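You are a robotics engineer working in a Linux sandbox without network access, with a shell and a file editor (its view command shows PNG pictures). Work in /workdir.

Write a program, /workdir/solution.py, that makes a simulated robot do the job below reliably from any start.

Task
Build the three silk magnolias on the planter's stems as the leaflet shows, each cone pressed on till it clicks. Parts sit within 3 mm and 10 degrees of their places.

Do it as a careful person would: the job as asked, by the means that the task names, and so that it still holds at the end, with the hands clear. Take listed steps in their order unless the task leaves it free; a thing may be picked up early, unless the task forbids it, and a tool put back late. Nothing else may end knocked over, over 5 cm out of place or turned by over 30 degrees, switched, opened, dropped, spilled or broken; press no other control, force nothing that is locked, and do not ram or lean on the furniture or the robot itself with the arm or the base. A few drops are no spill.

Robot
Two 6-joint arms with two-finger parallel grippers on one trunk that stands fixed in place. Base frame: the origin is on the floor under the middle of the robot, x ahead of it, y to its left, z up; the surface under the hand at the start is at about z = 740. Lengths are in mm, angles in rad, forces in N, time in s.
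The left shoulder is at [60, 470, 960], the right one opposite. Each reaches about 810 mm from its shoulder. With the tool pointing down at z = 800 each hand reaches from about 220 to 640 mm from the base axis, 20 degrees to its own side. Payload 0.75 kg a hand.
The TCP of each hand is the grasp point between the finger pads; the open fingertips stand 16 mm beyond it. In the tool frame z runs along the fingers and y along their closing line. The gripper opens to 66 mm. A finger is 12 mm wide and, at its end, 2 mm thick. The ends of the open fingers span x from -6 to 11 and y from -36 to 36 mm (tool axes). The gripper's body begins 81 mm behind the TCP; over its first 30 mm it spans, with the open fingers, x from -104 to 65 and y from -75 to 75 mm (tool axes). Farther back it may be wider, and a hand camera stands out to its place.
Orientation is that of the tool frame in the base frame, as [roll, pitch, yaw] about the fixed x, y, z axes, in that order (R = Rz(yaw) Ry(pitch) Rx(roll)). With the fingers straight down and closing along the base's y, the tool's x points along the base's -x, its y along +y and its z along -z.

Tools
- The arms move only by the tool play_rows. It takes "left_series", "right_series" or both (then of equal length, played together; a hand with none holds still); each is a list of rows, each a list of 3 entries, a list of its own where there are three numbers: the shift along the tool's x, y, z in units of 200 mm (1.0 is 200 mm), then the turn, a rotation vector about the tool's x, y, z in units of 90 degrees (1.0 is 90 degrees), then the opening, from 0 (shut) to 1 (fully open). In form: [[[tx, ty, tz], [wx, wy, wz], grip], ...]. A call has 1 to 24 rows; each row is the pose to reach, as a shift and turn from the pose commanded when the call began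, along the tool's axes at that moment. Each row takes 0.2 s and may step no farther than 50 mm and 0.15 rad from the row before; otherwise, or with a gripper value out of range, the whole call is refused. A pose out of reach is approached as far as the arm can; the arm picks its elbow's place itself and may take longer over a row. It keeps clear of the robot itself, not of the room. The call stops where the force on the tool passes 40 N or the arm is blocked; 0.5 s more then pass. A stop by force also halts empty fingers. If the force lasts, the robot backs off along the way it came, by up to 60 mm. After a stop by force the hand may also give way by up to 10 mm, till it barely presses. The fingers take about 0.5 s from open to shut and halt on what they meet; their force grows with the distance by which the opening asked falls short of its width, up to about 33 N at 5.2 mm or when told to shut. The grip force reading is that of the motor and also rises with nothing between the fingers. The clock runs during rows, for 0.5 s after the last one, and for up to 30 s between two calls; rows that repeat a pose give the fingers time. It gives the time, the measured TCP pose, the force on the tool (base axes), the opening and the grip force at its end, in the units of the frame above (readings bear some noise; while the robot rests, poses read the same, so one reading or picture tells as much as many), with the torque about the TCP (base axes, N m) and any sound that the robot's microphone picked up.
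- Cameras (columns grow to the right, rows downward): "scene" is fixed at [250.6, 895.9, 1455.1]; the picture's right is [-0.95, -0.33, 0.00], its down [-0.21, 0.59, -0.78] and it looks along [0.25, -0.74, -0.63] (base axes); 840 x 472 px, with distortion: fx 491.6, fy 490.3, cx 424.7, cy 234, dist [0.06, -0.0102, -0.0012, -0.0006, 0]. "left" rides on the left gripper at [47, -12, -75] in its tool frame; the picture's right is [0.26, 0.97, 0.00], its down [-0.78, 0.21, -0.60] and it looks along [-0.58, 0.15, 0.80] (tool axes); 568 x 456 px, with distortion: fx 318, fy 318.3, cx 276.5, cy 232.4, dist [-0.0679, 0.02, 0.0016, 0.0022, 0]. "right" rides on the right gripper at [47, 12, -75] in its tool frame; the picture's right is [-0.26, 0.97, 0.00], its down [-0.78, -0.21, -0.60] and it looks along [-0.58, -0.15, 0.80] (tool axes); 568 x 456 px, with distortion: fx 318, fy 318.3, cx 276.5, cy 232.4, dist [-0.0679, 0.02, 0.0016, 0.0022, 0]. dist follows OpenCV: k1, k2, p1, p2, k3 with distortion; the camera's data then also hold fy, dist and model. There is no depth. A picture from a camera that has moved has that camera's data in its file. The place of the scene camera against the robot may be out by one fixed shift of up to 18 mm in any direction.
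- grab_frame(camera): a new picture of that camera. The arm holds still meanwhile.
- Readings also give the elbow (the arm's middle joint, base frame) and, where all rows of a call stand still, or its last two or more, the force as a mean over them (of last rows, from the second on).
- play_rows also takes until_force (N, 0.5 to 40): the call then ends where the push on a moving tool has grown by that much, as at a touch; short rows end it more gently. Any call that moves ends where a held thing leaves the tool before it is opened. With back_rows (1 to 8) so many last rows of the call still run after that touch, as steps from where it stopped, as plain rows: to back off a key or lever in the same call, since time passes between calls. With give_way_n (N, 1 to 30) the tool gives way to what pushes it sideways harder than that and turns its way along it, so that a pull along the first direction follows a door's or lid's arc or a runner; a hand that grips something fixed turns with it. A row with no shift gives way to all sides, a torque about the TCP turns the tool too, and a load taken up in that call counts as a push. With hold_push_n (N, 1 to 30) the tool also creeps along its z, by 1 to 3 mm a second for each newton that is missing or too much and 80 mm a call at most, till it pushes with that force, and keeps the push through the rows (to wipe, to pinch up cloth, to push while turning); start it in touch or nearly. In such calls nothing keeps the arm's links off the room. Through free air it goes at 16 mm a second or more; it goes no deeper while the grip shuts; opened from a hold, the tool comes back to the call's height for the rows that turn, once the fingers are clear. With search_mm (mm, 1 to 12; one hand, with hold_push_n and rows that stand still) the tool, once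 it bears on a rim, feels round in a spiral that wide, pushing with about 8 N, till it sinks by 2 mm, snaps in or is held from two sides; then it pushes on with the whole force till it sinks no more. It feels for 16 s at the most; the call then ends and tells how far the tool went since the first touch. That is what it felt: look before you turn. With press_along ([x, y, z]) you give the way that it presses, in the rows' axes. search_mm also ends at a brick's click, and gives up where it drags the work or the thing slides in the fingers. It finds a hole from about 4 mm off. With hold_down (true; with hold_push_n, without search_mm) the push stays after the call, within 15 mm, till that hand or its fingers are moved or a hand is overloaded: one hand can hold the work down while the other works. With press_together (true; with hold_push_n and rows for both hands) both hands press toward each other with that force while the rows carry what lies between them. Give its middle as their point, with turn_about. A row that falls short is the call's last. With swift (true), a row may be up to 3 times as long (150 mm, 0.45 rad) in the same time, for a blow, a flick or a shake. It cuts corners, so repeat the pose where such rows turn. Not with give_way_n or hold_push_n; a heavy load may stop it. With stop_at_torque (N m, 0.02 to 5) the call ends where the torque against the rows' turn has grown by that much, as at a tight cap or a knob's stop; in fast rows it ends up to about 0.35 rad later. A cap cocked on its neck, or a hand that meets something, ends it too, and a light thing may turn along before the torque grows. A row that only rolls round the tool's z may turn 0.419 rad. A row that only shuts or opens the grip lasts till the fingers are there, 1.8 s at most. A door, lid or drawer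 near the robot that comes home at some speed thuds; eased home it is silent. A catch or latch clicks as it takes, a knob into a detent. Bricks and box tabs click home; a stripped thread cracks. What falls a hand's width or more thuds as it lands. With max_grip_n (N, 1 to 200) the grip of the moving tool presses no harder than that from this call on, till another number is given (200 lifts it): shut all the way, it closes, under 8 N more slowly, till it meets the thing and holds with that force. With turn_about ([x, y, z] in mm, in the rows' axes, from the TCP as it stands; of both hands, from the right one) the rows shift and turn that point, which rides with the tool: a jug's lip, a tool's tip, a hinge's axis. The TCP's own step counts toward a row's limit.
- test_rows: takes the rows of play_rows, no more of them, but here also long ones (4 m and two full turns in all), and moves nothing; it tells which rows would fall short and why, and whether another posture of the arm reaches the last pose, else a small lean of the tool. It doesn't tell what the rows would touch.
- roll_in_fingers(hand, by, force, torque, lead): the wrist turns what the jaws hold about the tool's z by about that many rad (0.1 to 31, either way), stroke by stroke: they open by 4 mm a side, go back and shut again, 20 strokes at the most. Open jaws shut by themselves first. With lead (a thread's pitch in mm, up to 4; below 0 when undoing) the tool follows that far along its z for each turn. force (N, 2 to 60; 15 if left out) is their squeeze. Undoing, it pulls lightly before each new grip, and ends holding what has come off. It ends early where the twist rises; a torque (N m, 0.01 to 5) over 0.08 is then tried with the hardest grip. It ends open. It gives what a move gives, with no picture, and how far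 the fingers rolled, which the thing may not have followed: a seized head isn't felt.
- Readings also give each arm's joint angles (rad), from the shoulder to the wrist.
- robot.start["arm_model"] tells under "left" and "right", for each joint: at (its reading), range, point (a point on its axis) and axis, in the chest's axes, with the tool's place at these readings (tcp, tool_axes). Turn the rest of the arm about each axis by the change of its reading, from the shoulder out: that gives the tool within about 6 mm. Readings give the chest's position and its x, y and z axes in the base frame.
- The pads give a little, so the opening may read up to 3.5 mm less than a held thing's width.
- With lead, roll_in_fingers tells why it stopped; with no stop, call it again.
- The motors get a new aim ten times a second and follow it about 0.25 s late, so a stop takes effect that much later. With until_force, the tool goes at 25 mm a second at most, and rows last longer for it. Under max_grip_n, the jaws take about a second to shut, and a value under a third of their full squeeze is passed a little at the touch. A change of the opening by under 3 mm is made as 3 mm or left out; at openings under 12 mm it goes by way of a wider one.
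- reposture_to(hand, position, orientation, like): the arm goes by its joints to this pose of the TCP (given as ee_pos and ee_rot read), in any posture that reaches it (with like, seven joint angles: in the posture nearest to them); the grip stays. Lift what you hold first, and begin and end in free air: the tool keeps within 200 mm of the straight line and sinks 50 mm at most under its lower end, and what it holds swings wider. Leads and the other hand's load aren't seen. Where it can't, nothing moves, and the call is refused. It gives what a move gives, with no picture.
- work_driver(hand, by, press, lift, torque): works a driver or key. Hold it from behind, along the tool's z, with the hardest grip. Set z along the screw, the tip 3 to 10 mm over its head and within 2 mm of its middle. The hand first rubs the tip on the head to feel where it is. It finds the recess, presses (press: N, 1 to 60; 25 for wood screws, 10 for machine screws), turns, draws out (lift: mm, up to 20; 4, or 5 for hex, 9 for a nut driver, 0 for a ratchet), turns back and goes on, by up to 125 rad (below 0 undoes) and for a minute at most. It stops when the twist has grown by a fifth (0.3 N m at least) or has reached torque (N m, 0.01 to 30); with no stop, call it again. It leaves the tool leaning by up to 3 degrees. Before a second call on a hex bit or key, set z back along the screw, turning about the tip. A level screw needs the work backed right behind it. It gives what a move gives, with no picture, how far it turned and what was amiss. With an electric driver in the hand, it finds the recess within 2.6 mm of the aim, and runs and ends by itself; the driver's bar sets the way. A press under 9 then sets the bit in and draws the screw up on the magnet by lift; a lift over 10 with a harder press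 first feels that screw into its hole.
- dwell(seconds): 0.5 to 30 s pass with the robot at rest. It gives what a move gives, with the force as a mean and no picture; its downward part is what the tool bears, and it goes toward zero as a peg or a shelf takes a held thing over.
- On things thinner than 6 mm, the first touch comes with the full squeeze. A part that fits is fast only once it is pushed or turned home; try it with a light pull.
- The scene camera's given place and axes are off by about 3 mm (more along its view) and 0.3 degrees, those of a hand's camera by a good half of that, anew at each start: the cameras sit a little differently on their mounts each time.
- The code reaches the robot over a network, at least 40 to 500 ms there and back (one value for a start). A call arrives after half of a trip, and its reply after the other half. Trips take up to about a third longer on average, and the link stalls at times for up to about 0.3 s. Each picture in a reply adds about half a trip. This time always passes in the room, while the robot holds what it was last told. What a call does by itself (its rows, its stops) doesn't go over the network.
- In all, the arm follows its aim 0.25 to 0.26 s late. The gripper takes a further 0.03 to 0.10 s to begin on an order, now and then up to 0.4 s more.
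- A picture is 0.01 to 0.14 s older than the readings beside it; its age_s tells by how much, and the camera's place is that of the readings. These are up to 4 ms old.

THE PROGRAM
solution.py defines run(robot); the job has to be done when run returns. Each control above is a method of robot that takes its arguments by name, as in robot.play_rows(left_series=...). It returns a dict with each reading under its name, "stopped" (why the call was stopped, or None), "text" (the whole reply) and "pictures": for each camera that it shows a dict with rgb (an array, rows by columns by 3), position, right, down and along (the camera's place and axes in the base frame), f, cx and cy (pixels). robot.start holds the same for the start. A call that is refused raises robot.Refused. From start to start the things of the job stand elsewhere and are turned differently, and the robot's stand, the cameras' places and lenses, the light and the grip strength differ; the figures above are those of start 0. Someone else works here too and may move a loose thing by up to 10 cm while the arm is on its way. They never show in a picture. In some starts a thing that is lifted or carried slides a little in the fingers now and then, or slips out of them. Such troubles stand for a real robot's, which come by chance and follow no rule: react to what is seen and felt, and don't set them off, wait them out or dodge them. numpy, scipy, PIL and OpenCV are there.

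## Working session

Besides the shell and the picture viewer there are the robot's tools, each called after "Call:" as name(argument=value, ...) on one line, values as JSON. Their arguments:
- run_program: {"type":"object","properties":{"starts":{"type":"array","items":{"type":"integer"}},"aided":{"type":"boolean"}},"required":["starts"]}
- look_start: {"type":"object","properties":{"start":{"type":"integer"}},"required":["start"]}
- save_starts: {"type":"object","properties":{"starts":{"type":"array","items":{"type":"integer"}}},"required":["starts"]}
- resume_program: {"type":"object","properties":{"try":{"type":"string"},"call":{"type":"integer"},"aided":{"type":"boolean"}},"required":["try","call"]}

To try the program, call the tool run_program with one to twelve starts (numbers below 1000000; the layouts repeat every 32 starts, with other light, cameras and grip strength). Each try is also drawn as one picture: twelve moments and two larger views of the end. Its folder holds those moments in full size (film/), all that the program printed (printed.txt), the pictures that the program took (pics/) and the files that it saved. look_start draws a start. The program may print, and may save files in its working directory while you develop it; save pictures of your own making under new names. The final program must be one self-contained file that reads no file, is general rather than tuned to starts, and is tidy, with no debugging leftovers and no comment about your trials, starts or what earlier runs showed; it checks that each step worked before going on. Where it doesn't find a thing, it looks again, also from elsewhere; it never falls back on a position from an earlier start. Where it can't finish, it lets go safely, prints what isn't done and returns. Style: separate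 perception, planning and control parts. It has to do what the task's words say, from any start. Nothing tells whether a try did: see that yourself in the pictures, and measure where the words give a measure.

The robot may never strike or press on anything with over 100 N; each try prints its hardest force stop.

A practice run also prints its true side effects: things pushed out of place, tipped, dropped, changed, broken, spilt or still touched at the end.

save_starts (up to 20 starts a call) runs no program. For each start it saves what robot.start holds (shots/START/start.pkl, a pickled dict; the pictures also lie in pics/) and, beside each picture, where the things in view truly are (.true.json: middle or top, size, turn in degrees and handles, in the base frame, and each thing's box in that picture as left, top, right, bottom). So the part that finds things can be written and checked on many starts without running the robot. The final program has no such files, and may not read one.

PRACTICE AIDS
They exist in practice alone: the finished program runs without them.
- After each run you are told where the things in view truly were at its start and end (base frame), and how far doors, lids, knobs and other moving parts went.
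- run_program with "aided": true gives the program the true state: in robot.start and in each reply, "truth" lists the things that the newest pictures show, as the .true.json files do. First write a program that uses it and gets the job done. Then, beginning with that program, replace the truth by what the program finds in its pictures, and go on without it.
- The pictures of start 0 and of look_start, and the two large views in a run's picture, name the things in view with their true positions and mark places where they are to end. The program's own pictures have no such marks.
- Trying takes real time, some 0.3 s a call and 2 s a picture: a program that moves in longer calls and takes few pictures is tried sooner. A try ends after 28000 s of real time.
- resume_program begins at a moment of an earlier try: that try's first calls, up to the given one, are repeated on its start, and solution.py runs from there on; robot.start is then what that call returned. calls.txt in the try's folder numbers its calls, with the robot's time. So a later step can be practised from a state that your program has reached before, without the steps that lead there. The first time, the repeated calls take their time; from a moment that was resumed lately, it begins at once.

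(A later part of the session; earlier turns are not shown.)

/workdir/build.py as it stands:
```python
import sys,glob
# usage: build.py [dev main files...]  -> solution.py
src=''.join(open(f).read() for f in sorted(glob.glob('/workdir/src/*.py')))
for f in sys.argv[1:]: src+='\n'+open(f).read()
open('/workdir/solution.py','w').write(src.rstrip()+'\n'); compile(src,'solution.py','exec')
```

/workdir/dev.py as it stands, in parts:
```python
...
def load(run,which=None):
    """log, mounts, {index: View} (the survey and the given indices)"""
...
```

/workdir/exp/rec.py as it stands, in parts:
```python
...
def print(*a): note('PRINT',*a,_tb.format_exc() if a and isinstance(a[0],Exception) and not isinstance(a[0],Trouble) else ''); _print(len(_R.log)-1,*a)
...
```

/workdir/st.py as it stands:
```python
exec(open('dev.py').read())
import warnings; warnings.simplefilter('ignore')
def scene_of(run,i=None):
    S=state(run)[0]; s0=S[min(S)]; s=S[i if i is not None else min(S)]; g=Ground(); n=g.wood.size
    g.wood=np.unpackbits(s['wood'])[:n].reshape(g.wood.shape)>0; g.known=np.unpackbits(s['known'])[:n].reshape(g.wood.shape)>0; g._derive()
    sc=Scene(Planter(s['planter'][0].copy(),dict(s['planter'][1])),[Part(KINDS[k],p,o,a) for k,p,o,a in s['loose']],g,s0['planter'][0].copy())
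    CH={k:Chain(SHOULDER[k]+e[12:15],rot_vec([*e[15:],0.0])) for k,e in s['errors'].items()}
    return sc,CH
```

```bash
cd /workdir && pkill -f mc.py; grep -vc '^ok' mc3.txt; wc -l mc3.txt; grep -v '^ok' mc3.txt | head; cat exp/rec.py; python3 build.py exp/rec.py
```

```text
3
378 mc3.txt
ORDER 025_start81 325 narrow [340. -97.] [413.6 -46.2] D552 loc [-130.  105.] [3, 2, 2] n>5 n1 s1 pl0 4s
ORDER 025_start87 102 leaf [ 732. -332.] [ 788.1 -287.3] D751 loc [-388.  -66.] [0, 1, 0] l3 w0 pl33 12s
DEAD 032_start93 429 cone [424.   9.] [478.1  -8.2] D626 loc [18. 64.] [5, 4, 4] c>7 c3 pl0 2s
import pickle as _pickle, traceback as _tb
np.set_printoptions(precision=2,suppress=True,linewidth=200)
class Rec:
    """dev only: logs every call"""
    def __init__(s,robot): s._r=robot; s.start=robot.start; s.Refused=robot.Refused; s.log=[('start',{},s.strip(robot.start))]; s.truth=None; s.t=0
    def strip(s,d): return {**d,'pictures':{c:{k:v for k,v in p.items() if k!='rgb'} for c,p in d.get('pictures',{}).items()}}
    def __getattr__(s,name):
        f=getattr(s._r,name)
        def g(**k):
            try: d=f(**k)
            except s.Refused as e: s.log.append((name,k,{'refused':str(e)})); raise
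            s.log.append((name,k,s.strip(d)))
            if name=='grab_frame': s.truth=d.get('truth')
            else: s.t=d.get('t')
            if d.get('stopped') or d.get('heard'): note('EVENT',d.get('stopped'),d.get('heard'))
            return d
        return g
    def dump(s): _pickle.dump(s.log,open('log.pkl','wb'))
_R=None; _J=None; _S={}
def note(*a): open('notes.txt','a').write('%d %.0f '%(len(_R.log)-1,getattr(_R,'t',0) or 0)+' '.join(map(str,a))+'\n')
def _wrap(owner,name,after=None,before=None):
    g=globals(); f=g[name] if owner is None else getattr(owner,name)
    def w(*a,**k):
        if before: before(*a,**k)
        r=f(*a,**k)
        if after: after(r,*a,**k)
        return r
    g.__setitem__(name,w) if owner is None else setattr(owner,name,w)
def _near(p):
    T=[t for t in (_R.truth or []) if p.kind.name in t['name']]
    if not T: return ''
    t=min(T,key=lambda t:np.linalg.norm(t['centre']-p.middle))
    return 'TRUE d%s yaw%.0f tilt%s'%(np.round(t['centre']-p.middle),np.degrees(wrap(deg(t['yaw'])-p.yaw,2*np.pi/(p.kind.lobes or 1))),t['tilt'])
def _state():
    _S[len(_R.log)-1]=dict(errors={s:a.mount.errors.copy() for s,a in _J.arms.items()},planter=(_J.scene.planter.pose.copy(),dict(_J.scene.planter.layers)),loose=[(p.kind.name,p.pink,p.origin,p.axes) for p in _J.scene.loose],wood=np.packbits(_J.scene.ground.wood),known=np.packbits(_J.scene.ground.known))
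_H={}
def _fh(r,v,h):
    _H[len(_R.log)-1]=(h.part.kind.name,h.part.pink,h.origin,h.axes)
    note('  hold',None if r is None else (np.round(r.origin+r.axes[:,2]*r.part.kind.hub/2-h.origin-h.axes[:,2]*h.part.kind.hub/2,1),'%.1f'%np.degrees(log_rot(r.axes@h.axes.T)[1])),'w',_J.arms[v.mount.side].width,_near((r or h).part_at(*v.hand)))
_wrap(None,'fit_hold',_fh)
_wrap(None,'refind',lambda r,v,p:note('  refind',r and (np.round(r.middle-p.middle,1)[:2],'%.0f'%np.degrees(wrap(r.yaw-p.yaw))),_near(r or p)))
_wrap(None,'find_pin_through_hole',lambda r,v,e:note('  pin',None if r is None else np.round(r-e,1)[:2]))
_wrap(None,'find_pin_over_stamens',lambda r,v,e:note('  pinS',None if r is None else np.round(r-e,1)[:2]))
_wrap(None,'find_turn_on_pin',lambda r,v,p:note('  turn',len(v),None if r is None else '%.0f'%np.degrees(r),_near(p)))
_wrap(None,'fit_cone_hold',lambda r,v,h:_fh(r,v,h))
_wrap(None,'calibrate',lambda r,*a:note('calibrated',len(a[1].holes),'%.2f'%r))
_wrap(None,'find_planter',lambda r,v,b=None:note('planter',len(v),r and r.pose,r and r.fit(v).found,r and '%.2f'%r.fit(v).share,[(t['centre'],t['yaw'],t['tilt']) for t in _R.truth or [] if t['name']=='stem planter']))
_wrap(Hand,'carry_out',None,lambda h,m:(_state(),note('MOVE',m.part,np.round(m.part.middle[:2]),m.side,np.degrees([m.azimuth,m.tilt]),'->',m.stem if m.stem is not None else np.round(m.goal.middle[:2]),'%.1f'%m.cost)))
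_wrap(Hand,'shift',lambda r,h,s:note('  shifted',h.scene.planter.pose),lambda h,s:(_state(),note('SHIFT',s.side,s.stem,s.way,h.scene.planter.pose,s.poses[-1],'stroke',s.stroke)))
_wrap(Hand,'lower',lambda r,h,o,a,n=3:note('  lower',np.round(h.held.origin-o,1)))
_wrap(Hand,'enter',lambda r,h,s,a:note('  entered',np.round(h.held.origin-h.tip(s),1),'pinerr',h.pin_errors.get(s)))
_wrap(Arm,'sink',lambda r,a,d,f=0:f and note('  sink',np.round(_J.hands[a.side].held.origin-_J.hands[a.side].tip(_J.hands[a.side].move.stem),1),'elbow %.2f'%a.q[2]))
_wrap(Arm,'push',lambda r,a,f:note('  push',f[2],np.round(a.pose[0]+a.pose[1]@PAD,1),a.reply[a.side+'_wrist_force']))
_wrap(Job,'look_at',lambda r,j,*a:note('look',r[0].mount.side,np.round(r[0].camera.origin),'missing',[(k.name,p,n) for (k,p),n in j.scene.missing().items()]))
_print=print
def print(*a): note('PRINT',*a,_tb.format_exc() if a and isinstance(a[0],Exception) and not isinstance(a[0],Trouble) else ''); _print(len(_R.log)-1,*a)
_wrap(Arm,'grip',lambda r,a,o:o==0 and note('  grip',a.width,np.round(a.pose[0]+a.pose[1]@PAD,1)))
def _job(r,j,robot):
    global _J; _J=j
_wrap(Job,'__init__',_job)
_run=run
def run(robot):
    global _R
    _R=Rec(robot)
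    try: _run(_R); note('END')
    except Exception: note('CRASH',_tb.format_exc()); raise
    finally: _R.dump(); _pickle.dump((_S,_H),open('state.pkl','wb'))
_wrap(Hand,'pull',None,lambda h,u:(_state(),note('PULL',u.part,u.part.middle[:2],'%.0f'%np.degrees(u.part.yaw),u.side,'tip',(u.position+u.axes@FINGERTIPS-u.part.origin)@u.part.axes,'way',u.goal.origin-u.part.origin)))
```

Call:
run_program(starts=[105,106,107,108,109,110,111,112,113,114,115,116])

```text
start 105: the program ran to its end; ended at 866 s after 536 calls; force stops 0; side effects: none; picture: runs/039_start105/film.png
truly, at the start (base frame, mm): stem planter middle [526.0, -18.0, 847.0], turned -89.0 degrees; leaf pair middle [521.0, 205.0, 746.0], turned 140.0 degrees; wide petal ring middle [324.0, 339.0, 751.0], turned 175.0 degrees; narrow petal ring middle [389.0, -375.0, 756.0], turned 88.0 degrees; stamen ring middle [441.0, -29.0, 745.0], turned 133.0 degrees; leaf pair middle [472.0, -270.0, 746.0], turned 5.0 degrees; wide petal ring middle [352.0, 190.0, 751.0], turned -56.0 degrees; narrow petal ring middle [508.0, -369.0, 756.0], turned -13.0 degrees; stamen ring middle [437.0, -135.0, 745.0], turned 108.0 degrees; leaf pair middle [762.0, -383.0, 746.0], turned -41.0 degrees; wide petal ring middle [506.0, 339.0, 751.0], turned -99.0 degrees; narrow petal ring middle [340.0, -228.0, 756.0], turned 143.0 degrees; stamen ring middle [552.0, -200.0, 745.0], turned 80.0 degrees; flower cone middle [324.0, -36.0, 748.0], turned -55.0 degrees; flower cone middle [651.0, -288.0, 748.0], turned -40.0 degrees; flower cone middle [323.0, 14.0, 748.0], turned -14.0 degrees
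truly, at the end (base frame, mm): stem planter middle [526.0, -18.0, 847.0], turned -89.0 degrees; leaf pair middle [524.0, 105.0, 861.0], turned 91.0 degrees; wide petal ring middle [525.0, 104.0, 878.0], turned -30.0 degrees; narrow petal ring middle [523.0, 105.0, 895.0], turned 151.0 degrees; stamen ring middle [525.0, 105.0, 896.0], turned 78.0 degrees; leaf pair middle [527.0, -142.0, 861.0], turned -89.0 degrees; wide petal ring middle [524.0, -18.0, 923.0], turned 150.0 degrees; narrow petal ring middle [525.0, -19.0, 940.0], turned -150.0 degrees; stamen ring middle [526.0, -18.0, 941.0], turned 178.0 degrees; leaf pair middle [526.0, -18.0, 906.0], turned -89.0 degrees; wide petal ring middle [526.0, -143.0, 878.0], turned -149.0 degrees; narrow petal ring middle [528.0, -143.0, 895.0], turned -30.0 degrees; stamen ring middle [527.0, -142.0, 896.0], turned 51.0 degrees; flower cone middle [527.0, -142.0, 914.0], turned -52.0 degrees; flower cone middle [526.0, -18.0, 959.0], turned -137.0 degrees; flower cone middle [524.0, 106.0, 914.0], turned 104.0 degrees

start 106: the program ran to its end; ended at 993 s after 542 calls; force stops 0; side effects: none; picture: runs/039_start106/film.png
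truly, at the start (base frame, mm): stem planter middle [568.0, -78.0, 847.0], turned -108.0 degrees; leaf pair middle [501.0, 184.0, 746.0], turned -151.0 degrees; wide petal ring middle [456.0, 335.0, 751.0], turned -86.0 degrees; narrow petal ring middle [340.0, -423.0, 756.0], turned 49.0 degrees; stamen ring middle [368.0, -108.0, 745.0], turned -98.0 degrees; leaf pair middle [425.0, 58.0, 746.0], turned 100.0 degrees; wide petal ring middle [314.0, 168.0, 751.0], turned -13.0 degrees; narrow petal ring middle [502.0, -336.0, 756.0], turned -130.0 degrees; stamen ring middle [522.0, 102.0, 745.0], turned 142.0 degrees; leaf pair middle [751.0, -337.0, 746.0], turned -133.0 degrees; wide petal ring middle [588.0, 352.0, 751.0], turned -179.0 degrees; narrow petal ring middle [326.0, -231.0, 756.0], turned -1.0 degrees; stamen ring middle [600.0, 127.0, 745.0], turned -102.0 degrees; flower cone middle [369.0, 49.0, 748.0], turned 105.0 degrees; flower cone middle [333.0, -312.0, 748.0], turned -54.0 degrees; flower cone middle [309.0, -91.0, 748.0], turned -63.0 degrees
truly, at the end (base frame, mm): stem planter middle [549.0, -67.0, 847.0], turned -99.0 degrees; leaf pair middle [568.0, 56.0, 861.0], turned 78.0 degrees; wide petal ring middle [568.0, 57.0, 878.0], turned 78.0 degrees; narrow petal ring middle [567.0, 54.0, 895.0], turned -102.0 degrees; stamen ring middle [530.0, -189.0, 896.0], turned 46.0 degrees; leaf pair middle [531.0, -189.0, 861.0], turned 82.0 degrees; wide petal ring middle [550.0, -67.0, 923.0], turned -40.0 degrees; narrow petal ring middle [548.0, -66.0, 940.0], turned 142.0 degrees; stamen ring middle [567.0, 55.0, 896.0], turned 146.0 degrees; leaf pair middle [549.0, -67.0, 906.0], turned -99.0 degrees; wide petal ring middle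 [531.0, -188.0, 878.0], turned 82.0 degrees; narrow petal ring middle [529.0, -190.0, 895.0], turned -160.0 degrees; stamen ring middle [549.0, -66.0, 941.0], turned -7.0 degrees; flower cone middle [567.0, 56.0, 914.0], turned 111.0 degrees; flower cone middle [530.0, -189.0, 914.0], turned -77.0 degrees; flower cone middle [549.0, -67.0, 959.0], turned -172.0 degrees

start 107: the program ran to its end; ended at 847 s after 492 calls; force stops 0; side effects: none; picture: runs/039_start107/film.png
truly, at the start (base frame, mm): stem planter middle [531.0, 17.0, 847.0], turned -91.0 degrees; leaf pair middle [524.0, 237.0, 746.0], turned -3.0 degrees; wide petal ring middle [401.0, 335.0, 751.0], turned -85.0 degrees; narrow petal ring middle [336.0, -323.0, 756.0], turned -122.0 degrees; stamen ring middle [635.0, 160.0, 745.0], turned -112.0 degrees; leaf pair middle [611.0, -251.0, 746.0], turned 3.0 degrees; wide petal ring middle [332.0, 198.0, 751.0], turned 80.0 degrees; narrow petal ring middle [481.0, -363.0, 756.0], turned -158.0 degrees; stamen ring middle [424.0, 190.0, 745.0], turned -25.0 degrees; leaf pair middle [621.0, -363.0, 746.0], turned -116.0 degrees; wide petal ring middle [665.0, 338.0, 751.0], turned -73.0 degrees; narrow petal ring middle [375.0, -49.0, 756.0], turned -83.0 degrees; stamen ring middle [453.0, 129.0, 745.0], turned 72.0 degrees; flower cone middle [627.0, -33.0, 748.0], turned 0.0 degrees; flower cone middle [452.0, -213.0, 748.0], turned 155.0 degrees; flower cone middle [391.0, -130.0, 748.0], turned 157.0 degrees
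truly, at the end (base frame, mm): stem planter middle [492.0, 15.0, 847.0], turned -107.0 degrees; leaf pair middle [528.0, 134.0, 861.0], turned 72.0 degrees; wide petal ring middle [528.0, 135.0, 878.0], turned 72.0 degrees; narrow petal ring middle [456.0, -103.0, 895.0], turned 132.0 degrees; stamen ring middle [528.0, 134.0, 896.0], turned -96.0 degrees; leaf pair middle [456.0, -104.0, 861.0], turned 73.0 degrees; wide petal ring middle [492.0, 13.0, 923.0], turned -106.0 degrees; narrow petal ring middle [492.0, 17.0, 940.0], turned 71.0 degrees; stamen ring middle [456.0, -104.0, 896.0], turned -97.0 degrees; leaf pair middle [492.0, 15.0, 906.0], turned -106.0 degrees; wide petal ring middle [457.0, -105.0, 878.0], turned -49.0 degrees; narrow petal ring middle [527.0, 132.0, 895.0], turned -109.0 degrees; stamen ring middle [492.0, 15.0, 941.0], turned -1.0 degrees; flower cone middle [456.0, -104.0, 914.0], turned -78.0 degrees; flower cone middle [492.0, 15.0, 959.0], turned 179.0 degrees; flower cone middle [528.0, 134.0, 914.0], turned 102.0 degrees
457 the cone isn't where it was

start 108: the program ran to its end; ended at 1150 s after 590 calls; force stops 0; side effects: none; picture: runs/039_start108/film.png
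truly, at the start (base frame, mm): stem planter middle [578.0, -69.0, 847.0], turned -80.0 degrees; leaf pair middle [602.0, 161.0, 746.0], turned 118.0 degrees; wide petal ring middle [402.0, 338.0, 751.0], turned -92.0 degrees; narrow petal ring middle [400.0, -416.0, 756.0], turned -88.0 degrees; stamen ring middle [453.0, 33.0, 745.0], turned -62.0 degrees; leaf pair middle [734.0, -253.0, 746.0], turned 123.0 degrees; wide petal ring middle [405.0, 191.0, 751.0], turned -67.0 degrees; narrow petal ring middle [551.0, -378.0, 756.0], turned 20.0 degrees; stamen ring middle [437.0, -126.0, 745.0], turned 131.0 degrees; leaf pair middle [647.0, -344.0, 746.0], turned -86.0 degrees; wide petal ring middle [545.0, 318.0, 751.0], turned -90.0 degrees; narrow petal ring middle [379.0, -300.0, 756.0], turned 41.0 degrees; stamen ring middle [333.0, -134.0, 745.0], turned 32.0 degrees; flower cone middle [422.0, 83.0, 748.0], turned -59.0 degrees; flower cone middle [465.0, -242.0, 748.0], turned -27.0 degrees; flower cone middle [473.0, -302.0, 748.0], turned 86.0 degrees
truly, at the end (base frame, mm): stem planter middle [578.0, -69.0, 847.0], turned -80.0 degrees; leaf pair middle [558.0, 53.0, 861.0], turned 98.0 degrees; wide petal ring middle [559.0, 54.0, 878.0], turned 40.0 degrees; narrow petal ring middle [557.0, 53.0, 895.0], turned 160.0 degrees; stamen ring middle [558.0, 53.0, 896.0], turned -101.0 degrees; leaf pair middle [599.0, -191.0, 861.0], turned 99.0 degrees; wide petal ring middle [580.0, -68.0, 923.0], turned 40.0 degrees; narrow petal ring middle [578.0, -68.0, 940.0], turned 102.0 degrees; stamen ring middle [579.0, -69.0, 941.0], turned -180.0 degrees; leaf pair middle [579.0, -69.0, 906.0], turned -80.0 degrees; wide petal ring middle [600.0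, -193.0, 878.0], turned -81.0 degrees; narrow petal ring middle [599.0, -192.0, 895.0], turned -139.0 degrees; stamen ring middle [599.0, -191.0, 896.0], turned -146.0 degrees; flower cone middle [599.0, -191.0, 914.0], turned -77.0 degrees; flower cone middle [557.0, 53.0, 914.0], turned 83.0 degrees; flower cone middle [578.0, -69.0, 959.0], turned 173.0 degrees

start 109: the program ran to its end; ended at 1065 s after 633 calls; force stops 0; side effects: none; picture: runs/039_start109/film.png
truly, at the start (base frame, mm): stem planter middle [550.0, 125.0, 847.0], turned -93.0 degrees; leaf pair middle [681.0, 291.0, 746.0], turned -37.0 degrees; wide petal ring middle [461.0, 478.0, 751.0], turned -101.0 degrees; narrow petal ring middle [434.0, -226.0, 756.0], turned -55.0 degrees; stamen ring middle [348.0, 460.0, 745.0], turned 64.0 degrees; leaf pair middle [537.0, -105.0, 746.0], turned 23.0 degrees; wide petal ring middle [371.0, 328.0, 751.0], turned -99.0 degrees; narrow petal ring middle [557.0, -200.0, 756.0], turned -180.0 degrees; stamen ring middle [404.0, 98.0, 745.0], turned -88.0 degrees; leaf pair middle [711.0, -271.0, 746.0], turned -140.0 degrees; wide petal ring middle [634.0, 466.0, 751.0], turned -180.0 degrees; narrow petal ring middle [367.0, -37.0, 756.0], turned 49.0 degrees; stamen ring middle [425.0, 211.0, 745.0], turned -57.0 degrees; flower cone middle [669.0, 119.0, 748.0], turned -101.0 degrees; flower cone middle [665.0, 193.0, 748.0], turned 142.0 degrees; flower cone middle [449.0, 41.0, 748.0], turned -66.0 degrees
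truly, at the end (base frame, mm): stem planter middle [512.0, 130.0, 847.0], turned -76.0 degrees; leaf pair middle [482.0, 249.0, 861.0], turned -77.0 degrees; wide petal ring middle [483.0, 251.0, 878.0], turned 44.0 degrees; narrow petal ring middle [542.0, 11.0, 895.0], turned 106.0 degrees; stamen ring middle [482.0, 249.0, 896.0], turned -165.0 degrees; leaf pair middle [512.0, 129.0, 906.0], turned 102.0 degrees; wide petal ring middle [513.0, 127.0, 923.0], turned -78.0 degrees; narrow petal ring middle [511.0, 128.0, 940.0], turned -137.0 degrees; stamen ring middle [542.0, 9.0, 896.0], turned -101.0 degrees; leaf pair middle [542.0, 9.0, 861.0], turned -80.0 degrees; wide petal ring middle [541.0, 8.0, 878.0], turned -142.0 degrees; narrow petal ring middle [482.0, 250.0, 895.0], turned 45.0 degrees; stamen ring middle [512.0, 129.0, 941.0], turned -137.0 degrees; flower cone middle [512.0, 130.0, 959.0], turned -128.0 degrees; flower cone middle [481.0, 250.0, 914.0], turned 83.0 degrees; flower cone middle [542.0, 9.0, 914.0], turned -138.0 degrees
548 the cone has shifted in the fingers

start 110: the program ran to its end; ended at 1289 s after 591 calls; force stops 0; side effects: none; picture: runs/039_start110/film.png
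truly, at the start (base frame, mm): stem planter middle [513.0, -22.0, 847.0], turned -5.0 degrees; leaf pair middle [552.0, 298.0, 746.0], turned 20.0 degrees; wide petal ring middle [393.0, 436.0, 751.0], turned -100.0 degrees; narrow petal ring middle [305.0, -248.0, 756.0], turned 40.0 degrees; stamen ring middle [595.0, 213.0, 745.0], turned 92.0 degrees; leaf pair middle [433.0, -133.0, 746.0], turned 167.0 degrees; wide petal ring middle [373.0, 253.0, 751.0], turned 100.0 degrees; narrow petal ring middle [439.0, -255.0, 756.0], turned 15.0 degrees; stamen ring middle [357.0, 89.0, 745.0], turned -28.0 degrees; leaf pair middle [625.0, -236.0, 746.0], turned -56.0 degrees; wide petal ring middle [630.0, 432.0, 751.0], turned -148.0 degrees; narrow petal ring middle [296.0, -73.0, 756.0], turned -2.0 degrees; stamen ring middle [586.0, 84.0, 745.0], turned -172.0 degrees; flower cone middle [287.0, 132.0, 748.0], turned 49.0 degrees; flower cone middle [643.0, 213.0, 748.0], turned 179.0 degrees; flower cone middle [494.0, 92.0, 748.0], turned -101.0 degrees
truly, at the end (base frame, mm): stem planter middle [473.0, -34.0, 847.0], turned -22.0 degrees; leaf pair middle [474.0, -35.0, 906.0], turned -22.0 degrees; wide petal ring middle [360.0, 14.0, 878.0], turned 36.0 degrees; narrow petal ring middle [358.0, 12.0, 895.0], turned -141.0 degrees; stamen ring middle [359.0, 12.0, 896.0], turned 106.0 degrees; leaf pair middle [588.0, -81.0, 861.0], turned 157.0 degrees; wide petal ring middle [474.0, -36.0, 923.0], turned -81.0 degrees; narrow petal ring middle [473.0, -35.0, 940.0], turned -142.0 degrees; stamen ring middle [473.0, -34.0, 941.0], turned -8.0 degrees; leaf pair middle [359.0, 13.0, 861.0], turned -23.0 degrees; wide petal ring middle [590.0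, -80.0, 878.0], turned 38.0 degrees; narrow petal ring middle [589.0, -82.0, 895.0], turned -81.0 degrees; stamen ring middle [588.0, -81.0, 896.0], turned 176.0 degrees; flower cone middle [358.0, 13.0, 914.0], turned -167.0 degrees; flower cone middle [473.0, -34.0, 959.0], turned 104.0 degrees; flower cone middle [588.0, -81.0, 914.0], turned -131.0 degrees
332 the narrow petal ring isn't where it was
450 the stamen ring or its neighbours lie otherwise than planned

start 111: the program ran to its end; ended at 872 s after 530 calls; force stops 0; side effects: none; picture: runs/039_start111/film.png
truly, at the start (base frame, mm): stem planter middle [568.0, 240.0, 847.0], turned -104.0 degrees; leaf pair middle [559.0, 418.0, 746.0], turned 0.0 degrees; wide petal ring middle [341.0, 537.0, 751.0], turned 86.0 degrees; narrow petal ring middle [359.0, -128.0, 756.0], turned -28.0 degrees; stamen ring middle [354.0, 212.0, 745.0], turned -82.0 degrees; leaf pair middle [603.0, -9.0, 746.0], turned -22.0 degrees; wide petal ring middle [374.0, 383.0, 751.0], turned 112.0 degrees; narrow petal ring middle [480.0, -142.0, 756.0], turned -3.0 degrees; stamen ring middle [491.0, 50.0, 745.0], turned -80.0 degrees; leaf pair middle [635.0, -141.0, 746.0], turned 8.0 degrees; wide petal ring middle [626.0, 524.0, 751.0], turned -106.0 degrees; narrow petal ring middle [325.0, 53.0, 756.0], turned 92.0 degrees; stamen ring middle [266.0, -25.0, 745.0], turned -64.0 degrees; flower cone middle [454.0, 192.0, 748.0], turned 88.0 degrees; flower cone middle [398.0, 183.0, 748.0], turned -141.0 degrees; flower cone middle [429.0, 0.0, 748.0], turned 146.0 degrees
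truly, at the end (base frame, mm): stem planter middle [568.0, 240.0, 847.0], turned -104.0 degrees; leaf pair middle [539.0, 119.0, 861.0], turned 78.0 degrees; wide petal ring middle [597.0, 360.0, 878.0], turned -164.0 degrees; narrow petal ring middle [540.0, 119.0, 895.0], turned 16.0 degrees; stamen ring middle [598.0, 360.0, 896.0], turned 117.0 degrees; leaf pair middle [598.0, 360.0, 861.0], turned 77.0 degrees; wide petal ring middle [570.0, 238.0, 923.0], turned -43.0 degrees; narrow petal ring middle [570.0, 240.0, 940.0], turned 15.0 degrees; stamen ring middle [569.0, 239.0, 941.0], turned -138.0 degrees; leaf pair middle [569.0, 239.0, 906.0], turned 77.0 degrees; wide petal ring middle [539.0, 117.0, 878.0], turned -104.0 degrees; narrow petal ring middle [597.0, 359.0, 895.0], turned -164.0 degrees; stamen ring middle [539.0, 119.0, 896.0], turned 63.0 degrees; flower cone middle [539.0, 119.0, 914.0], turned -177.0 degrees; flower cone middle [598.0, 360.0, 914.0], turned 88.0 degrees; flower cone middle [568.0, 240.0, 959.0], turned -166.0 degrees
115 the fingers missed the leaf pair
119 the leaf pair isn't where it was
493 the cone has shifted in the fingers

start 112: the program ran to its end; ended at 1001 s after 523 calls; force stops 0; side effects: none; picture: runs/039_start112/film.png
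truly, at the start (base frame, mm): stem planter middle [538.0, 155.0, 847.0], turned 80.0 degrees; leaf pair middle [626.0, 398.0, 746.0], turned -122.0 degrees; wide petal ring middle [315.0, 435.0, 751.0], turned -180.0 degrees; narrow petal ring middle [501.0, -170.0, 756.0], turned -163.0 degrees; stamen ring middle [299.0, 96.0, 745.0], turned -30.0 degrees; leaf pair middle [619.0, -81.0, 746.0], turned 80.0 degrees; wide petal ring middle [357.0, 257.0, 751.0], turned -74.0 degrees; narrow petal ring middle [492.0, -288.0, 756.0], turned -64.0 degrees; stamen ring middle [382.0, 34.0, 745.0], turned -63.0 degrees; leaf pair middle [642.0, -212.0, 746.0], turned -156.0 degrees; wide petal ring middle [465.0, 434.0, 751.0], turned 95.0 degrees; narrow petal ring middle [376.0, -171.0, 756.0], turned 93.0 degrees; stamen ring middle [312.0, -12.0, 745.0], turned -60.0 degrees; flower cone middle [488.0, 341.0, 748.0], turned -24.0 degrees; flower cone middle [381.0, 114.0, 748.0], turned 63.0 degrees; flower cone middle [417.0, -44.0, 748.0], turned -18.0 degrees
truly, at the end (base frame, mm): stem planter middle [538.0, 154.0, 847.0], turned 80.0 degrees; leaf pair middle [560.0, 276.0, 861.0], turned -104.0 degrees; wide petal ring middle [561.0, 275.0, 878.0], turned -46.0 degrees; narrow petal ring middle [560.0, 275.0, 895.0], turned -102.0 degrees; stamen ring middle [560.0, 276.0, 896.0], turned 160.0 degrees; leaf pair middle [515.0, 33.0, 861.0], turned 83.0 degrees; wide petal ring middle [536.0, 156.0, 923.0], turned 137.0 degrees; narrow petal ring middle [538.0, 154.0, 940.0], turned -42.0 degrees; stamen ring middle [538.0, 155.0, 941.0], turned -114.0 degrees; leaf pair middle [538.0, 154.0, 906.0], turned 78.0 degrees; wide petal ring middle [515.0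, 31.0, 878.0], turned -97.0 degrees; narrow petal ring middle [514.0, 32.0, 895.0], turned -157.0 degrees; stamen ring middle [515.0, 32.0, 896.0], turned 37.0 degrees; flower cone middle [538.0, 154.0, 959.0], turned -128.0 degrees; flower cone middle [560.0, 276.0, 914.0], turned 57.0 degrees; flower cone middle [515.0, 32.0, 914.0], turned -82.0 degrees

start 113: the program ran to its end; ended at 864 s after 501 calls; force stops 0; side effects: none; picture: runs/039_start113/film.png
truly, at the start (base frame, mm): stem planter middle [518.0, 85.0, 847.0], turned -90.0 degrees; leaf pair middle [615.0, 146.0, 746.0], turned 107.0 degrees; wide petal ring middle [355.0, 436.0, 751.0], turned -103.0 degrees; narrow petal ring middle [302.0, -285.0, 756.0], turned 145.0 degrees; stamen ring middle [592.0, 439.0, 745.0], turned -133.0 degrees; leaf pair middle [593.0, -140.0, 746.0], turned -18.0 degrees; wide petal ring middle [389.0, 296.0, 751.0], turned -173.0 degrees; narrow petal ring middle [471.0, -278.0, 756.0], turned -134.0 degrees; stamen ring middle [412.0, -50.0, 745.0], turned 10.0 degrees; leaf pair middle [651.0, -281.0, 746.0], turned 89.0 degrees; wide petal ring middle [585.0, 335.0, 751.0], turned 89.0 degrees; narrow petal ring middle [339.0, -95.0, 756.0], turned 83.0 degrees; stamen ring middle [574.0, -217.0, 745.0], turned -92.0 degrees; flower cone middle [438.0, 171.0, 748.0], turned -54.0 degrees; flower cone middle [333.0, 117.0, 748.0], turned 70.0 degrees; flower cone middle [498.0, -97.0, 748.0], turned 101.0 degrees
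truly, at the end (base frame, mm): stem planter middle [518.0, 85.0, 847.0], turned -90.0 degrees; leaf pair middle [518.0, 209.0, 861.0], turned 91.0 degrees; wide petal ring middle [519.0, 209.0, 878.0], turned 31.0 degrees; narrow petal ring middle [519.0, -39.0, 895.0], turned -31.0 degrees; stamen ring middle [518.0, 209.0, 896.0], turned -119.0 degrees; leaf pair middle [518.0, 85.0, 906.0], turned 89.0 degrees; wide petal ring middle [518.0, 83.0, 923.0], turned -93.0 degrees; narrow petal ring middle [518.0, 84.0, 940.0], turned -93.0 degrees; stamen ring middle [518.0, 85.0, 941.0], turned -30.0 degrees; leaf pair middle [518.0, -39.0, 861.0], turned 91.0 degrees; wide petal ring middle [517.0, -38.0, 878.0], turned 149.0 degrees; narrow petal ring middle [518.0, 210.0, 895.0], turned 92.0 degrees; stamen ring middle [518.0, -39.0, 896.0], turned -67.0 degrees; flower cone middle [518.0, -39.0, 914.0], turned 149.0 degrees; flower cone middle [518.0, 209.0, 914.0], turned 64.0 degrees; flower cone middle [518.0, 85.0, 959.0], turned -123.0 degrees

start 114: the program ran to its end; ended at 799 s after 519 calls; force stops 0; side effects: none; picture: runs/039_start114/film.png
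truly, at the start (base frame, mm): stem planter middle [568.0, 55.0, 847.0], turned -108.0 degrees; leaf pair middle [586.0, 255.0, 746.0], turned 158.0 degrees; wide petal ring middle [391.0, 438.0, 751.0], turned -87.0 degrees; narrow petal ring middle [307.0, -289.0, 756.0], turned -44.0 degrees; stamen ring middle [469.0, 235.0, 745.0], turned -17.0 degrees; leaf pair middle [666.0, -201.0, 746.0], turned -155.0 degrees; wide petal ring middle [342.0, 260.0, 751.0], turned -58.0 degrees; narrow petal ring middle [451.0, -334.0, 756.0], turned 142.0 degrees; stamen ring middle [452.0, 4.0, 745.0], turned 94.0 degrees; leaf pair middle [622.0, -309.0, 746.0], turned 33.0 degrees; wide petal ring middle [541.0, 428.0, 751.0], turned -12.0 degrees; narrow petal ring middle [462.0, -165.0, 756.0], turned 84.0 degrees; stamen ring middle [425.0, 106.0, 745.0], turned 27.0 degrees; flower cone middle [369.0, -98.0, 748.0], turned 80.0 degrees; flower cone middle [334.0, 127.0, 748.0], turned -165.0 degrees; flower cone middle [406.0, 58.0, 748.0], turned -176.0 degrees
truly, at the end (base frame, mm): stem planter middle [568.0, 55.0, 847.0], turned -108.0 degrees; leaf pair middle [607.0, 172.0, 861.0], turned -108.0 degrees; wide petal ring middle [608.0, 174.0, 878.0], turned 72.0 degrees; narrow petal ring middle [529.0, -62.0, 895.0], turned 130.0 degrees; stamen ring middle [608.0, 172.0, 896.0], turned -133.0 degrees; leaf pair middle [568.0, 55.0, 906.0], turned 71.0 degrees; wide petal ring middle [567.0, 56.0, 923.0], turned 132.0 degrees; narrow petal ring middle [568.0, 55.0, 940.0], turned 132.0 degrees; stamen ring middle [530.0, -63.0, 896.0], turned 117.0 degrees; leaf pair middle [529.0, -63.0, 861.0], turned 72.0 degrees; wide petal ring middle [529.0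, -65.0, 878.0], turned -108.0 degrees; narrow petal ring middle [608.0, 174.0, 895.0], turned 74.0 degrees; stamen ring middle [568.0, 55.0, 941.0], turned 155.0 degrees; flower cone middle [529.0, -63.0, 914.0], turned 156.0 degrees; flower cone middle [568.0, 55.0, 959.0], turned 177.0 degrees; flower cone middle [607.0, 172.0, 914.0], turned 100.0 degrees

start 115: the program ran to its end; ended at 1072 s after 549 calls; force stops 0; side effects: none; picture: runs/039_start115/film.png
truly, at the start (base frame, mm): stem planter middle [443.0, 90.0, 847.0], turned 71.0 degrees; leaf pair middle [657.0, 321.0, 746.0], turned -106.0 degrees; wide petal ring middle [372.0, 491.0, 751.0], turned -100.0 degrees; narrow petal ring middle [494.0, -128.0, 756.0], turned -115.0 degrees; stamen ring middle [271.0, 367.0, 745.0], turned 13.0 degrees; leaf pair middle [609.0, 23.0, 746.0], turned -128.0 degrees; wide petal ring middle [400.0, 351.0, 751.0], turned -2.0 degrees; narrow petal ring middle [701.0, -158.0, 756.0], turned 101.0 degrees; stamen ring middle [296.0, 108.0, 745.0], turned 1.0 degrees; leaf pair middle [478.0, -249.0, 746.0], turned 43.0 degrees; wide petal ring middle [595.0, 485.0, 751.0], turned -73.0 degrees; narrow petal ring middle [347.0, -192.0, 756.0], turned 14.0 degrees; stamen ring middle [302.0, 261.0, 745.0], turned 164.0 degrees; flower cone middle [615.0, 218.0, 748.0], turned 137.0 degrees; flower cone middle [314.0, 333.0, 748.0], turned -61.0 degrees; flower cone middle [582.0, 116.0, 748.0], turned -140.0 degrees
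truly, at the end (base frame, mm): stem planter middle [443.0, 90.0, 847.0], turned 71.0 degrees; leaf pair middle [403.0, -28.0, 861.0], turned -108.0 degrees; wide petal ring middle [485.0, 207.0, 878.0], turned 7.0 degrees; narrow petal ring middle [482.0, 208.0, 895.0], turned 129.0 degrees; stamen ring middle [483.0, 207.0, 896.0], turned 165.0 degrees; leaf pair middle [483.0, 207.0, 861.0], turned -108.0 degrees; wide petal ring middle [442.0, 91.0, 923.0], turned 131.0 degrees; narrow petal ring middle [442.0, 91.0, 940.0], turned 132.0 degrees; stamen ring middle [443.0, 89.0, 941.0], turned -93.0 degrees; leaf pair middle [443.0, 90.0, 906.0], turned 70.0 degrees; wide petal ring middle [404.0, -29.0, 878.0], turned -51.0 degrees; narrow petal ring middle [402.0, -29.0, 895.0], turned -107.0 degrees; stamen ring middle [403.0, -28.0, 896.0], turned 41.0 degrees; flower cone middle [483.0, 207.0, 914.0], turned 40.0 degrees; flower cone middle [403.0, -28.0, 914.0], turned -179.0 degrees; flower cone middle [443.0, 90.0, 959.0], turned -165.0 degrees
322 the pink narrow petal ring isn't where it was

start 116: the program ran to its end; ended at 780 s after 489 calls; force stops 0; side effects: none; picture: runs/039_start116/film.png
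truly, at the start (base frame, mm): stem planter middle [497.0, 56.0, 847.0], turned -87.0 degrees; leaf pair middle [582.0, 312.0, 746.0], turned -172.0 degrees; wide petal ring middle [339.0, 433.0, 751.0], turned -89.0 degrees; narrow petal ring middle [343.0, -292.0, 756.0], turned 33.0 degrees; stamen ring middle [271.0, 194.0, 745.0], turned 10.0 degrees; leaf pair middle [716.0, -275.0, 746.0], turned 134.0 degrees; wide petal ring middle [359.0, 294.0, 751.0], turned -60.0 degrees; narrow petal ring middle [491.0, -237.0, 756.0], turned 11.0 degrees; stamen ring middle [341.0, 76.0, 745.0], turned -93.0 degrees; leaf pair middle [633.0, -177.0, 746.0], turned -177.0 degrees; wide petal ring middle [598.0, 432.0, 751.0], turned -129.0 degrees; narrow petal ring middle [339.0, -78.0, 756.0], turned -125.0 degrees; stamen ring middle [390.0, 66.0, 745.0], turned 65.0 degrees; flower cone middle [605.0, 132.0, 748.0], turned 151.0 degrees; flower cone middle [540.0, 250.0, 748.0], turned -73.0 degrees; flower cone middle [341.0, 121.0, 748.0], turned 167.0 degrees
truly, at the end (base frame, mm): stem planter middle [497.0, 56.0, 847.0], turned -87.0 degrees; leaf pair middle [490.0, 180.0, 861.0], turned 92.0 degrees; wide petal ring middle [491.0, 181.0, 878.0], turned 33.0 degrees; narrow petal ring middle [504.0, -68.0, 895.0], turned -146.0 degrees; stamen ring middle [490.0, 180.0, 896.0], turned -170.0 degrees; leaf pair middle [497.0, 57.0, 906.0], turned -86.0 degrees; wide petal ring middle [498.0, 58.0, 923.0], turned 34.0 degrees; narrow petal ring middle [497.0, 58.0, 940.0], turned 90.0 degrees; stamen ring middle [505.0, -67.0, 896.0], turned -103.0 degrees; leaf pair middle [505.0, -67.0, 861.0], turned -87.0 degrees; wide petal ring middle [505.0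, -65.0, 878.0], turned 92.0 degrees; narrow petal ring middle [490.0, 179.0, 895.0], turned -86.0 degrees; stamen ring middle [497.0, 56.0, 941.0], turned -3.0 degrees; flower cone middle [490.0, 180.0, 914.0], turned 39.0 degrees; flower cone middle [497.0, 56.0, 959.0], turned -150.0 degrees; flower cone middle [505.0, -67.0, 914.0], turned 170.0 degrees
44 the cone or its neighbours lie otherwise than planned
```

```bash
cd /workdir; python3 build.py; ls v | head -80; python3 - <<'E'
import json
for t in json.load(open('shots/0/pics/000_scene.true.json')) if __import__('os').path.exists('shots/0/pics/000_scene.true.json') else []:
    print(t)
E
ls shots/0 shots/0/pics | head -20
```

```text
a.png
b.png
c.png
m.png
mask_left.npy
mask_right.npy
time_s
things
shots/0:
pics
start.pkl

shots/0/pics:
000_left.json
000_left.png
000_left.true.json
000_right.json
000_right.png
000_right.true.json
000_scene.json
000_scene.png
000_scene.true.json
```

```bash
cd /workdir && sed -n 1,140p src/30_parts.py
```

```text
# =============================================================================
# Perception: the parts
# =============================================================================

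@dataclass(frozen=True)
class Kind:
    name: str
    radius: float       # of the whole part, seen from above
    height: float       # of the whole part as it lies on the table
    hub: float          # the length of its hub, which is what it adds to a stem
    width: float        # between the fingers
    tips: float         # how high over the table the fingertips stay when they take it
    lobes: int          # its leaves or petals
    notch: float = 0.0  # the radius between two lobes
    brim: float = 0.0   # the height of the lobes' outline


LEAF = Kind("leaf pair", 59.0, 12.0, 12.0, 13.0, 3.3, 2, 12.0, 5.0)
WIDE = Kind("wide petal ring", 55.0, 23.0, 12.0, 13.0, 3.7, 6, 44.0, 20.0)
NARROW = Kind("narrow petal ring", 41.0, 32.0, 12.0, 13.0, 4.5, 6, 31.0, 25.0)
STAMEN = Kind("stamen ring", 12.0, 10.0, 10.0, 22.0, 0.7, 0)
CONE = Kind("cone", 13.0, 16.0, 24.0, 15.5, 1.5, 0)
LAYERS = (LEAF, WIDE, NARROW, STAMEN, CONE)
HOLE_RADIUS = 3.6
CONE_BODY = lathe([(8.0, 0), (7.9, 12), (7.2, 16), (6.0, 19), (4.25, 21.5), (2.6, 23.2), (0.7, 24)])
CONE_REST = deg(92)         # a cone's lean from upright as it lies


@dataclass(eq=False)
class Part:
    kind: Kind
    pink: bool
    origin: np.ndarray      # the lower mouth of its hole
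    axes: np.ndarray        # z runs up its hole, x to the tip of a leaf or petal
    relays: int = 0         # how often it has been laid elsewhere
    mishaps: list = field(default_factory=list)     # the moves that have failed on it

    @classmethod
    def lying(cls, kind, pink, middle, yaw):
        if kind is not CONE:
            return cls(kind, pink, np.array([*middle[:2], TABLE]), rot_z(yaw))
        axes = rot_z(yaw) @ rot_y(CONE_REST)
        return cls(kind, pink, np.array([*middle[:2], TABLE + 8]) - 12 * axes[:, 2], axes)

    @property
    def middle(self):
        return self.origin + self.axes[:, 2] * self.kind.hub / 2

    @property
    def yaw(self):
        return bearing(self.axes[:, 2 if self.kind is CONE else 0])

    @property
    def sort(self):
        return self.kind, self.pink

    def __str__(self):
        return ("pink " if self.pink else "") + self.kind.name


@dataclass(eq=False)
class Hole:
    """The hole in a part's hub, as one picture shows it."""
    view: View
    pixel: np.ndarray
    kind: Kind
    pink: bool

    @property
    def place(self):
        return self.view.camera.at_height(self.pixel, TABLE + self.kind.hub)


def fit_hole(view, centre):
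    """The middle of a lying hub's hole near `centre`, or None."""
    scale = view.scale(centre)
    fit = fit_outlines([view], lambda v: [Outline(centre + circle(32) * v[2] + [v[0], v[1], 0], darkness)],
                       [0, 0, HOLE_RADIUS], [3, 3, 1], (max(2.5, 1.5 * scale), 2, 1.5), 2.0)
    if fit.share < (0.7 if scale < 1.5 else 0.4) or fit.tried < 18 or not 2.7 < fit.values[2] < 4.4:
        return None
    return centre + [*fit.values[:2], 0]


def find_hole_centres(view, low=WORK_LOW, high=WORK_HIGH, rise=11.5, steepness=0.65):
    """The middles of the round dark holes that a picture shows between two corners of the table."""
    grid = level_grid(low, high, 1.0, TABLE + rise)
    light = cv2.GaussianBlur(view.tints(grid)[0], (5, 5), 0.7)
    ring = np.min([np.roll(light, step, (0, 1)) for step in np.round(circle(12)[:, :2] * 5.1).astype(int)], 0)
    depth = np.nan_to_num(ring - light)
    peaks = grid[(depth > 0.4) & (depth == ndimage.maximum_filter(depth, 7))]
    centres = [fit_hole(view, peak) for peak in peaks[good_sight(view.camera.origin, peaks, steepness)]]
    return [centre for centre in centres if centre is not None]


def name_hub(view, centre):
    """Tells from the colours round a hole which part it belongs to: (kind, is it pink) or None."""
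    def share(test, radius, rise):
        tints = view.tints(centre + circle(48) * radius + UP * rise)
        seen = np.isfinite(tints[0])
        return test(tints)[seen].mean() if seen.sum() >= 14 else np.nan

    if share(is_yellow, 5.5, 0) > 0.7:
        return (STAMEN, False) if share(is_yellow, 22, -10) < 0.3 else None
    if not share(lambda t: (t[1] < 0.13) & (t[2] < -0.24), 5.1, 0) > 0.6:
        return None
    for test, pink in ((is_pink, True), (is_cream, False)):
        if share(test, 22, -5) > 0.75:
            wide, narrow = share(test, 45, 2), share(test, 45, 20)
            if wide > 0.8:
                return (WIDE, pink) if share(test, 64, 8) < 0.5 else None
            return (NARROW, pink) if narrow < 0.3 and wide < 0.6 else None
    leafy = 0.08 < share(is_green, 38, -6) < 0.5 and share(is_wood, 22, -12) > 0.25
    return (LEAF, False) if leafy else None


def find_holes(view):
    """All hub holes that a picture shows on the table."""
    named = [(view.camera.project(centre), name_hub(view, centre)) for centre in find_hole_centres(view)]
    return [Hole(view, pixel, *name) for pixel, name in named if name]


def find_turn(views, part):
    """How far the lobes that the pictures show are turned about the part's z from its x,
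    and how well they match the outline (1 at best)."""
    kind = part.kind
    angles = np.arange(360) * np.pi / 180
    radii = np.linspace(max(kind.notch - 2, 24), kind.radius + 2, 12)[:, None]
    points = part.origin + (radii[..., None] * heading(angles) + UP * kind.brim) @ part.axes.T
    test = is_leaf if kind is LEAF else is_pink if part.pink else is_cream
    votes = np.array([np.where(np.isfinite(tints[0]), 2.0 * test(tints) - 1, 0)
                      for tints in (view.tints(points) for view in views)])
    across = wrap(angles, 2 * np.pi / kind.lobes) / min(np.pi / kind.lobes, deg(25 if kind is LEAF else 30))
    edge = kind.notch + (kind.radius - kind.notch) * np.sqrt(np.maximum(1 - across ** 2, 0))
    pattern = np.tanh((edge - radii) / 2)
    match = np.fft.irfft(np.fft.rfft(votes.sum(0)) * np.conj(np.fft.rfft(pattern))).sum(0)
    match = ndimage.gaussian_filter1d(match, 1.5, mode="wrap")
    return wrap(angles[np.argmax(match)], 2 * np.pi / kind.lobes), match.max() / max(abs(votes).sum(), 1200)
```

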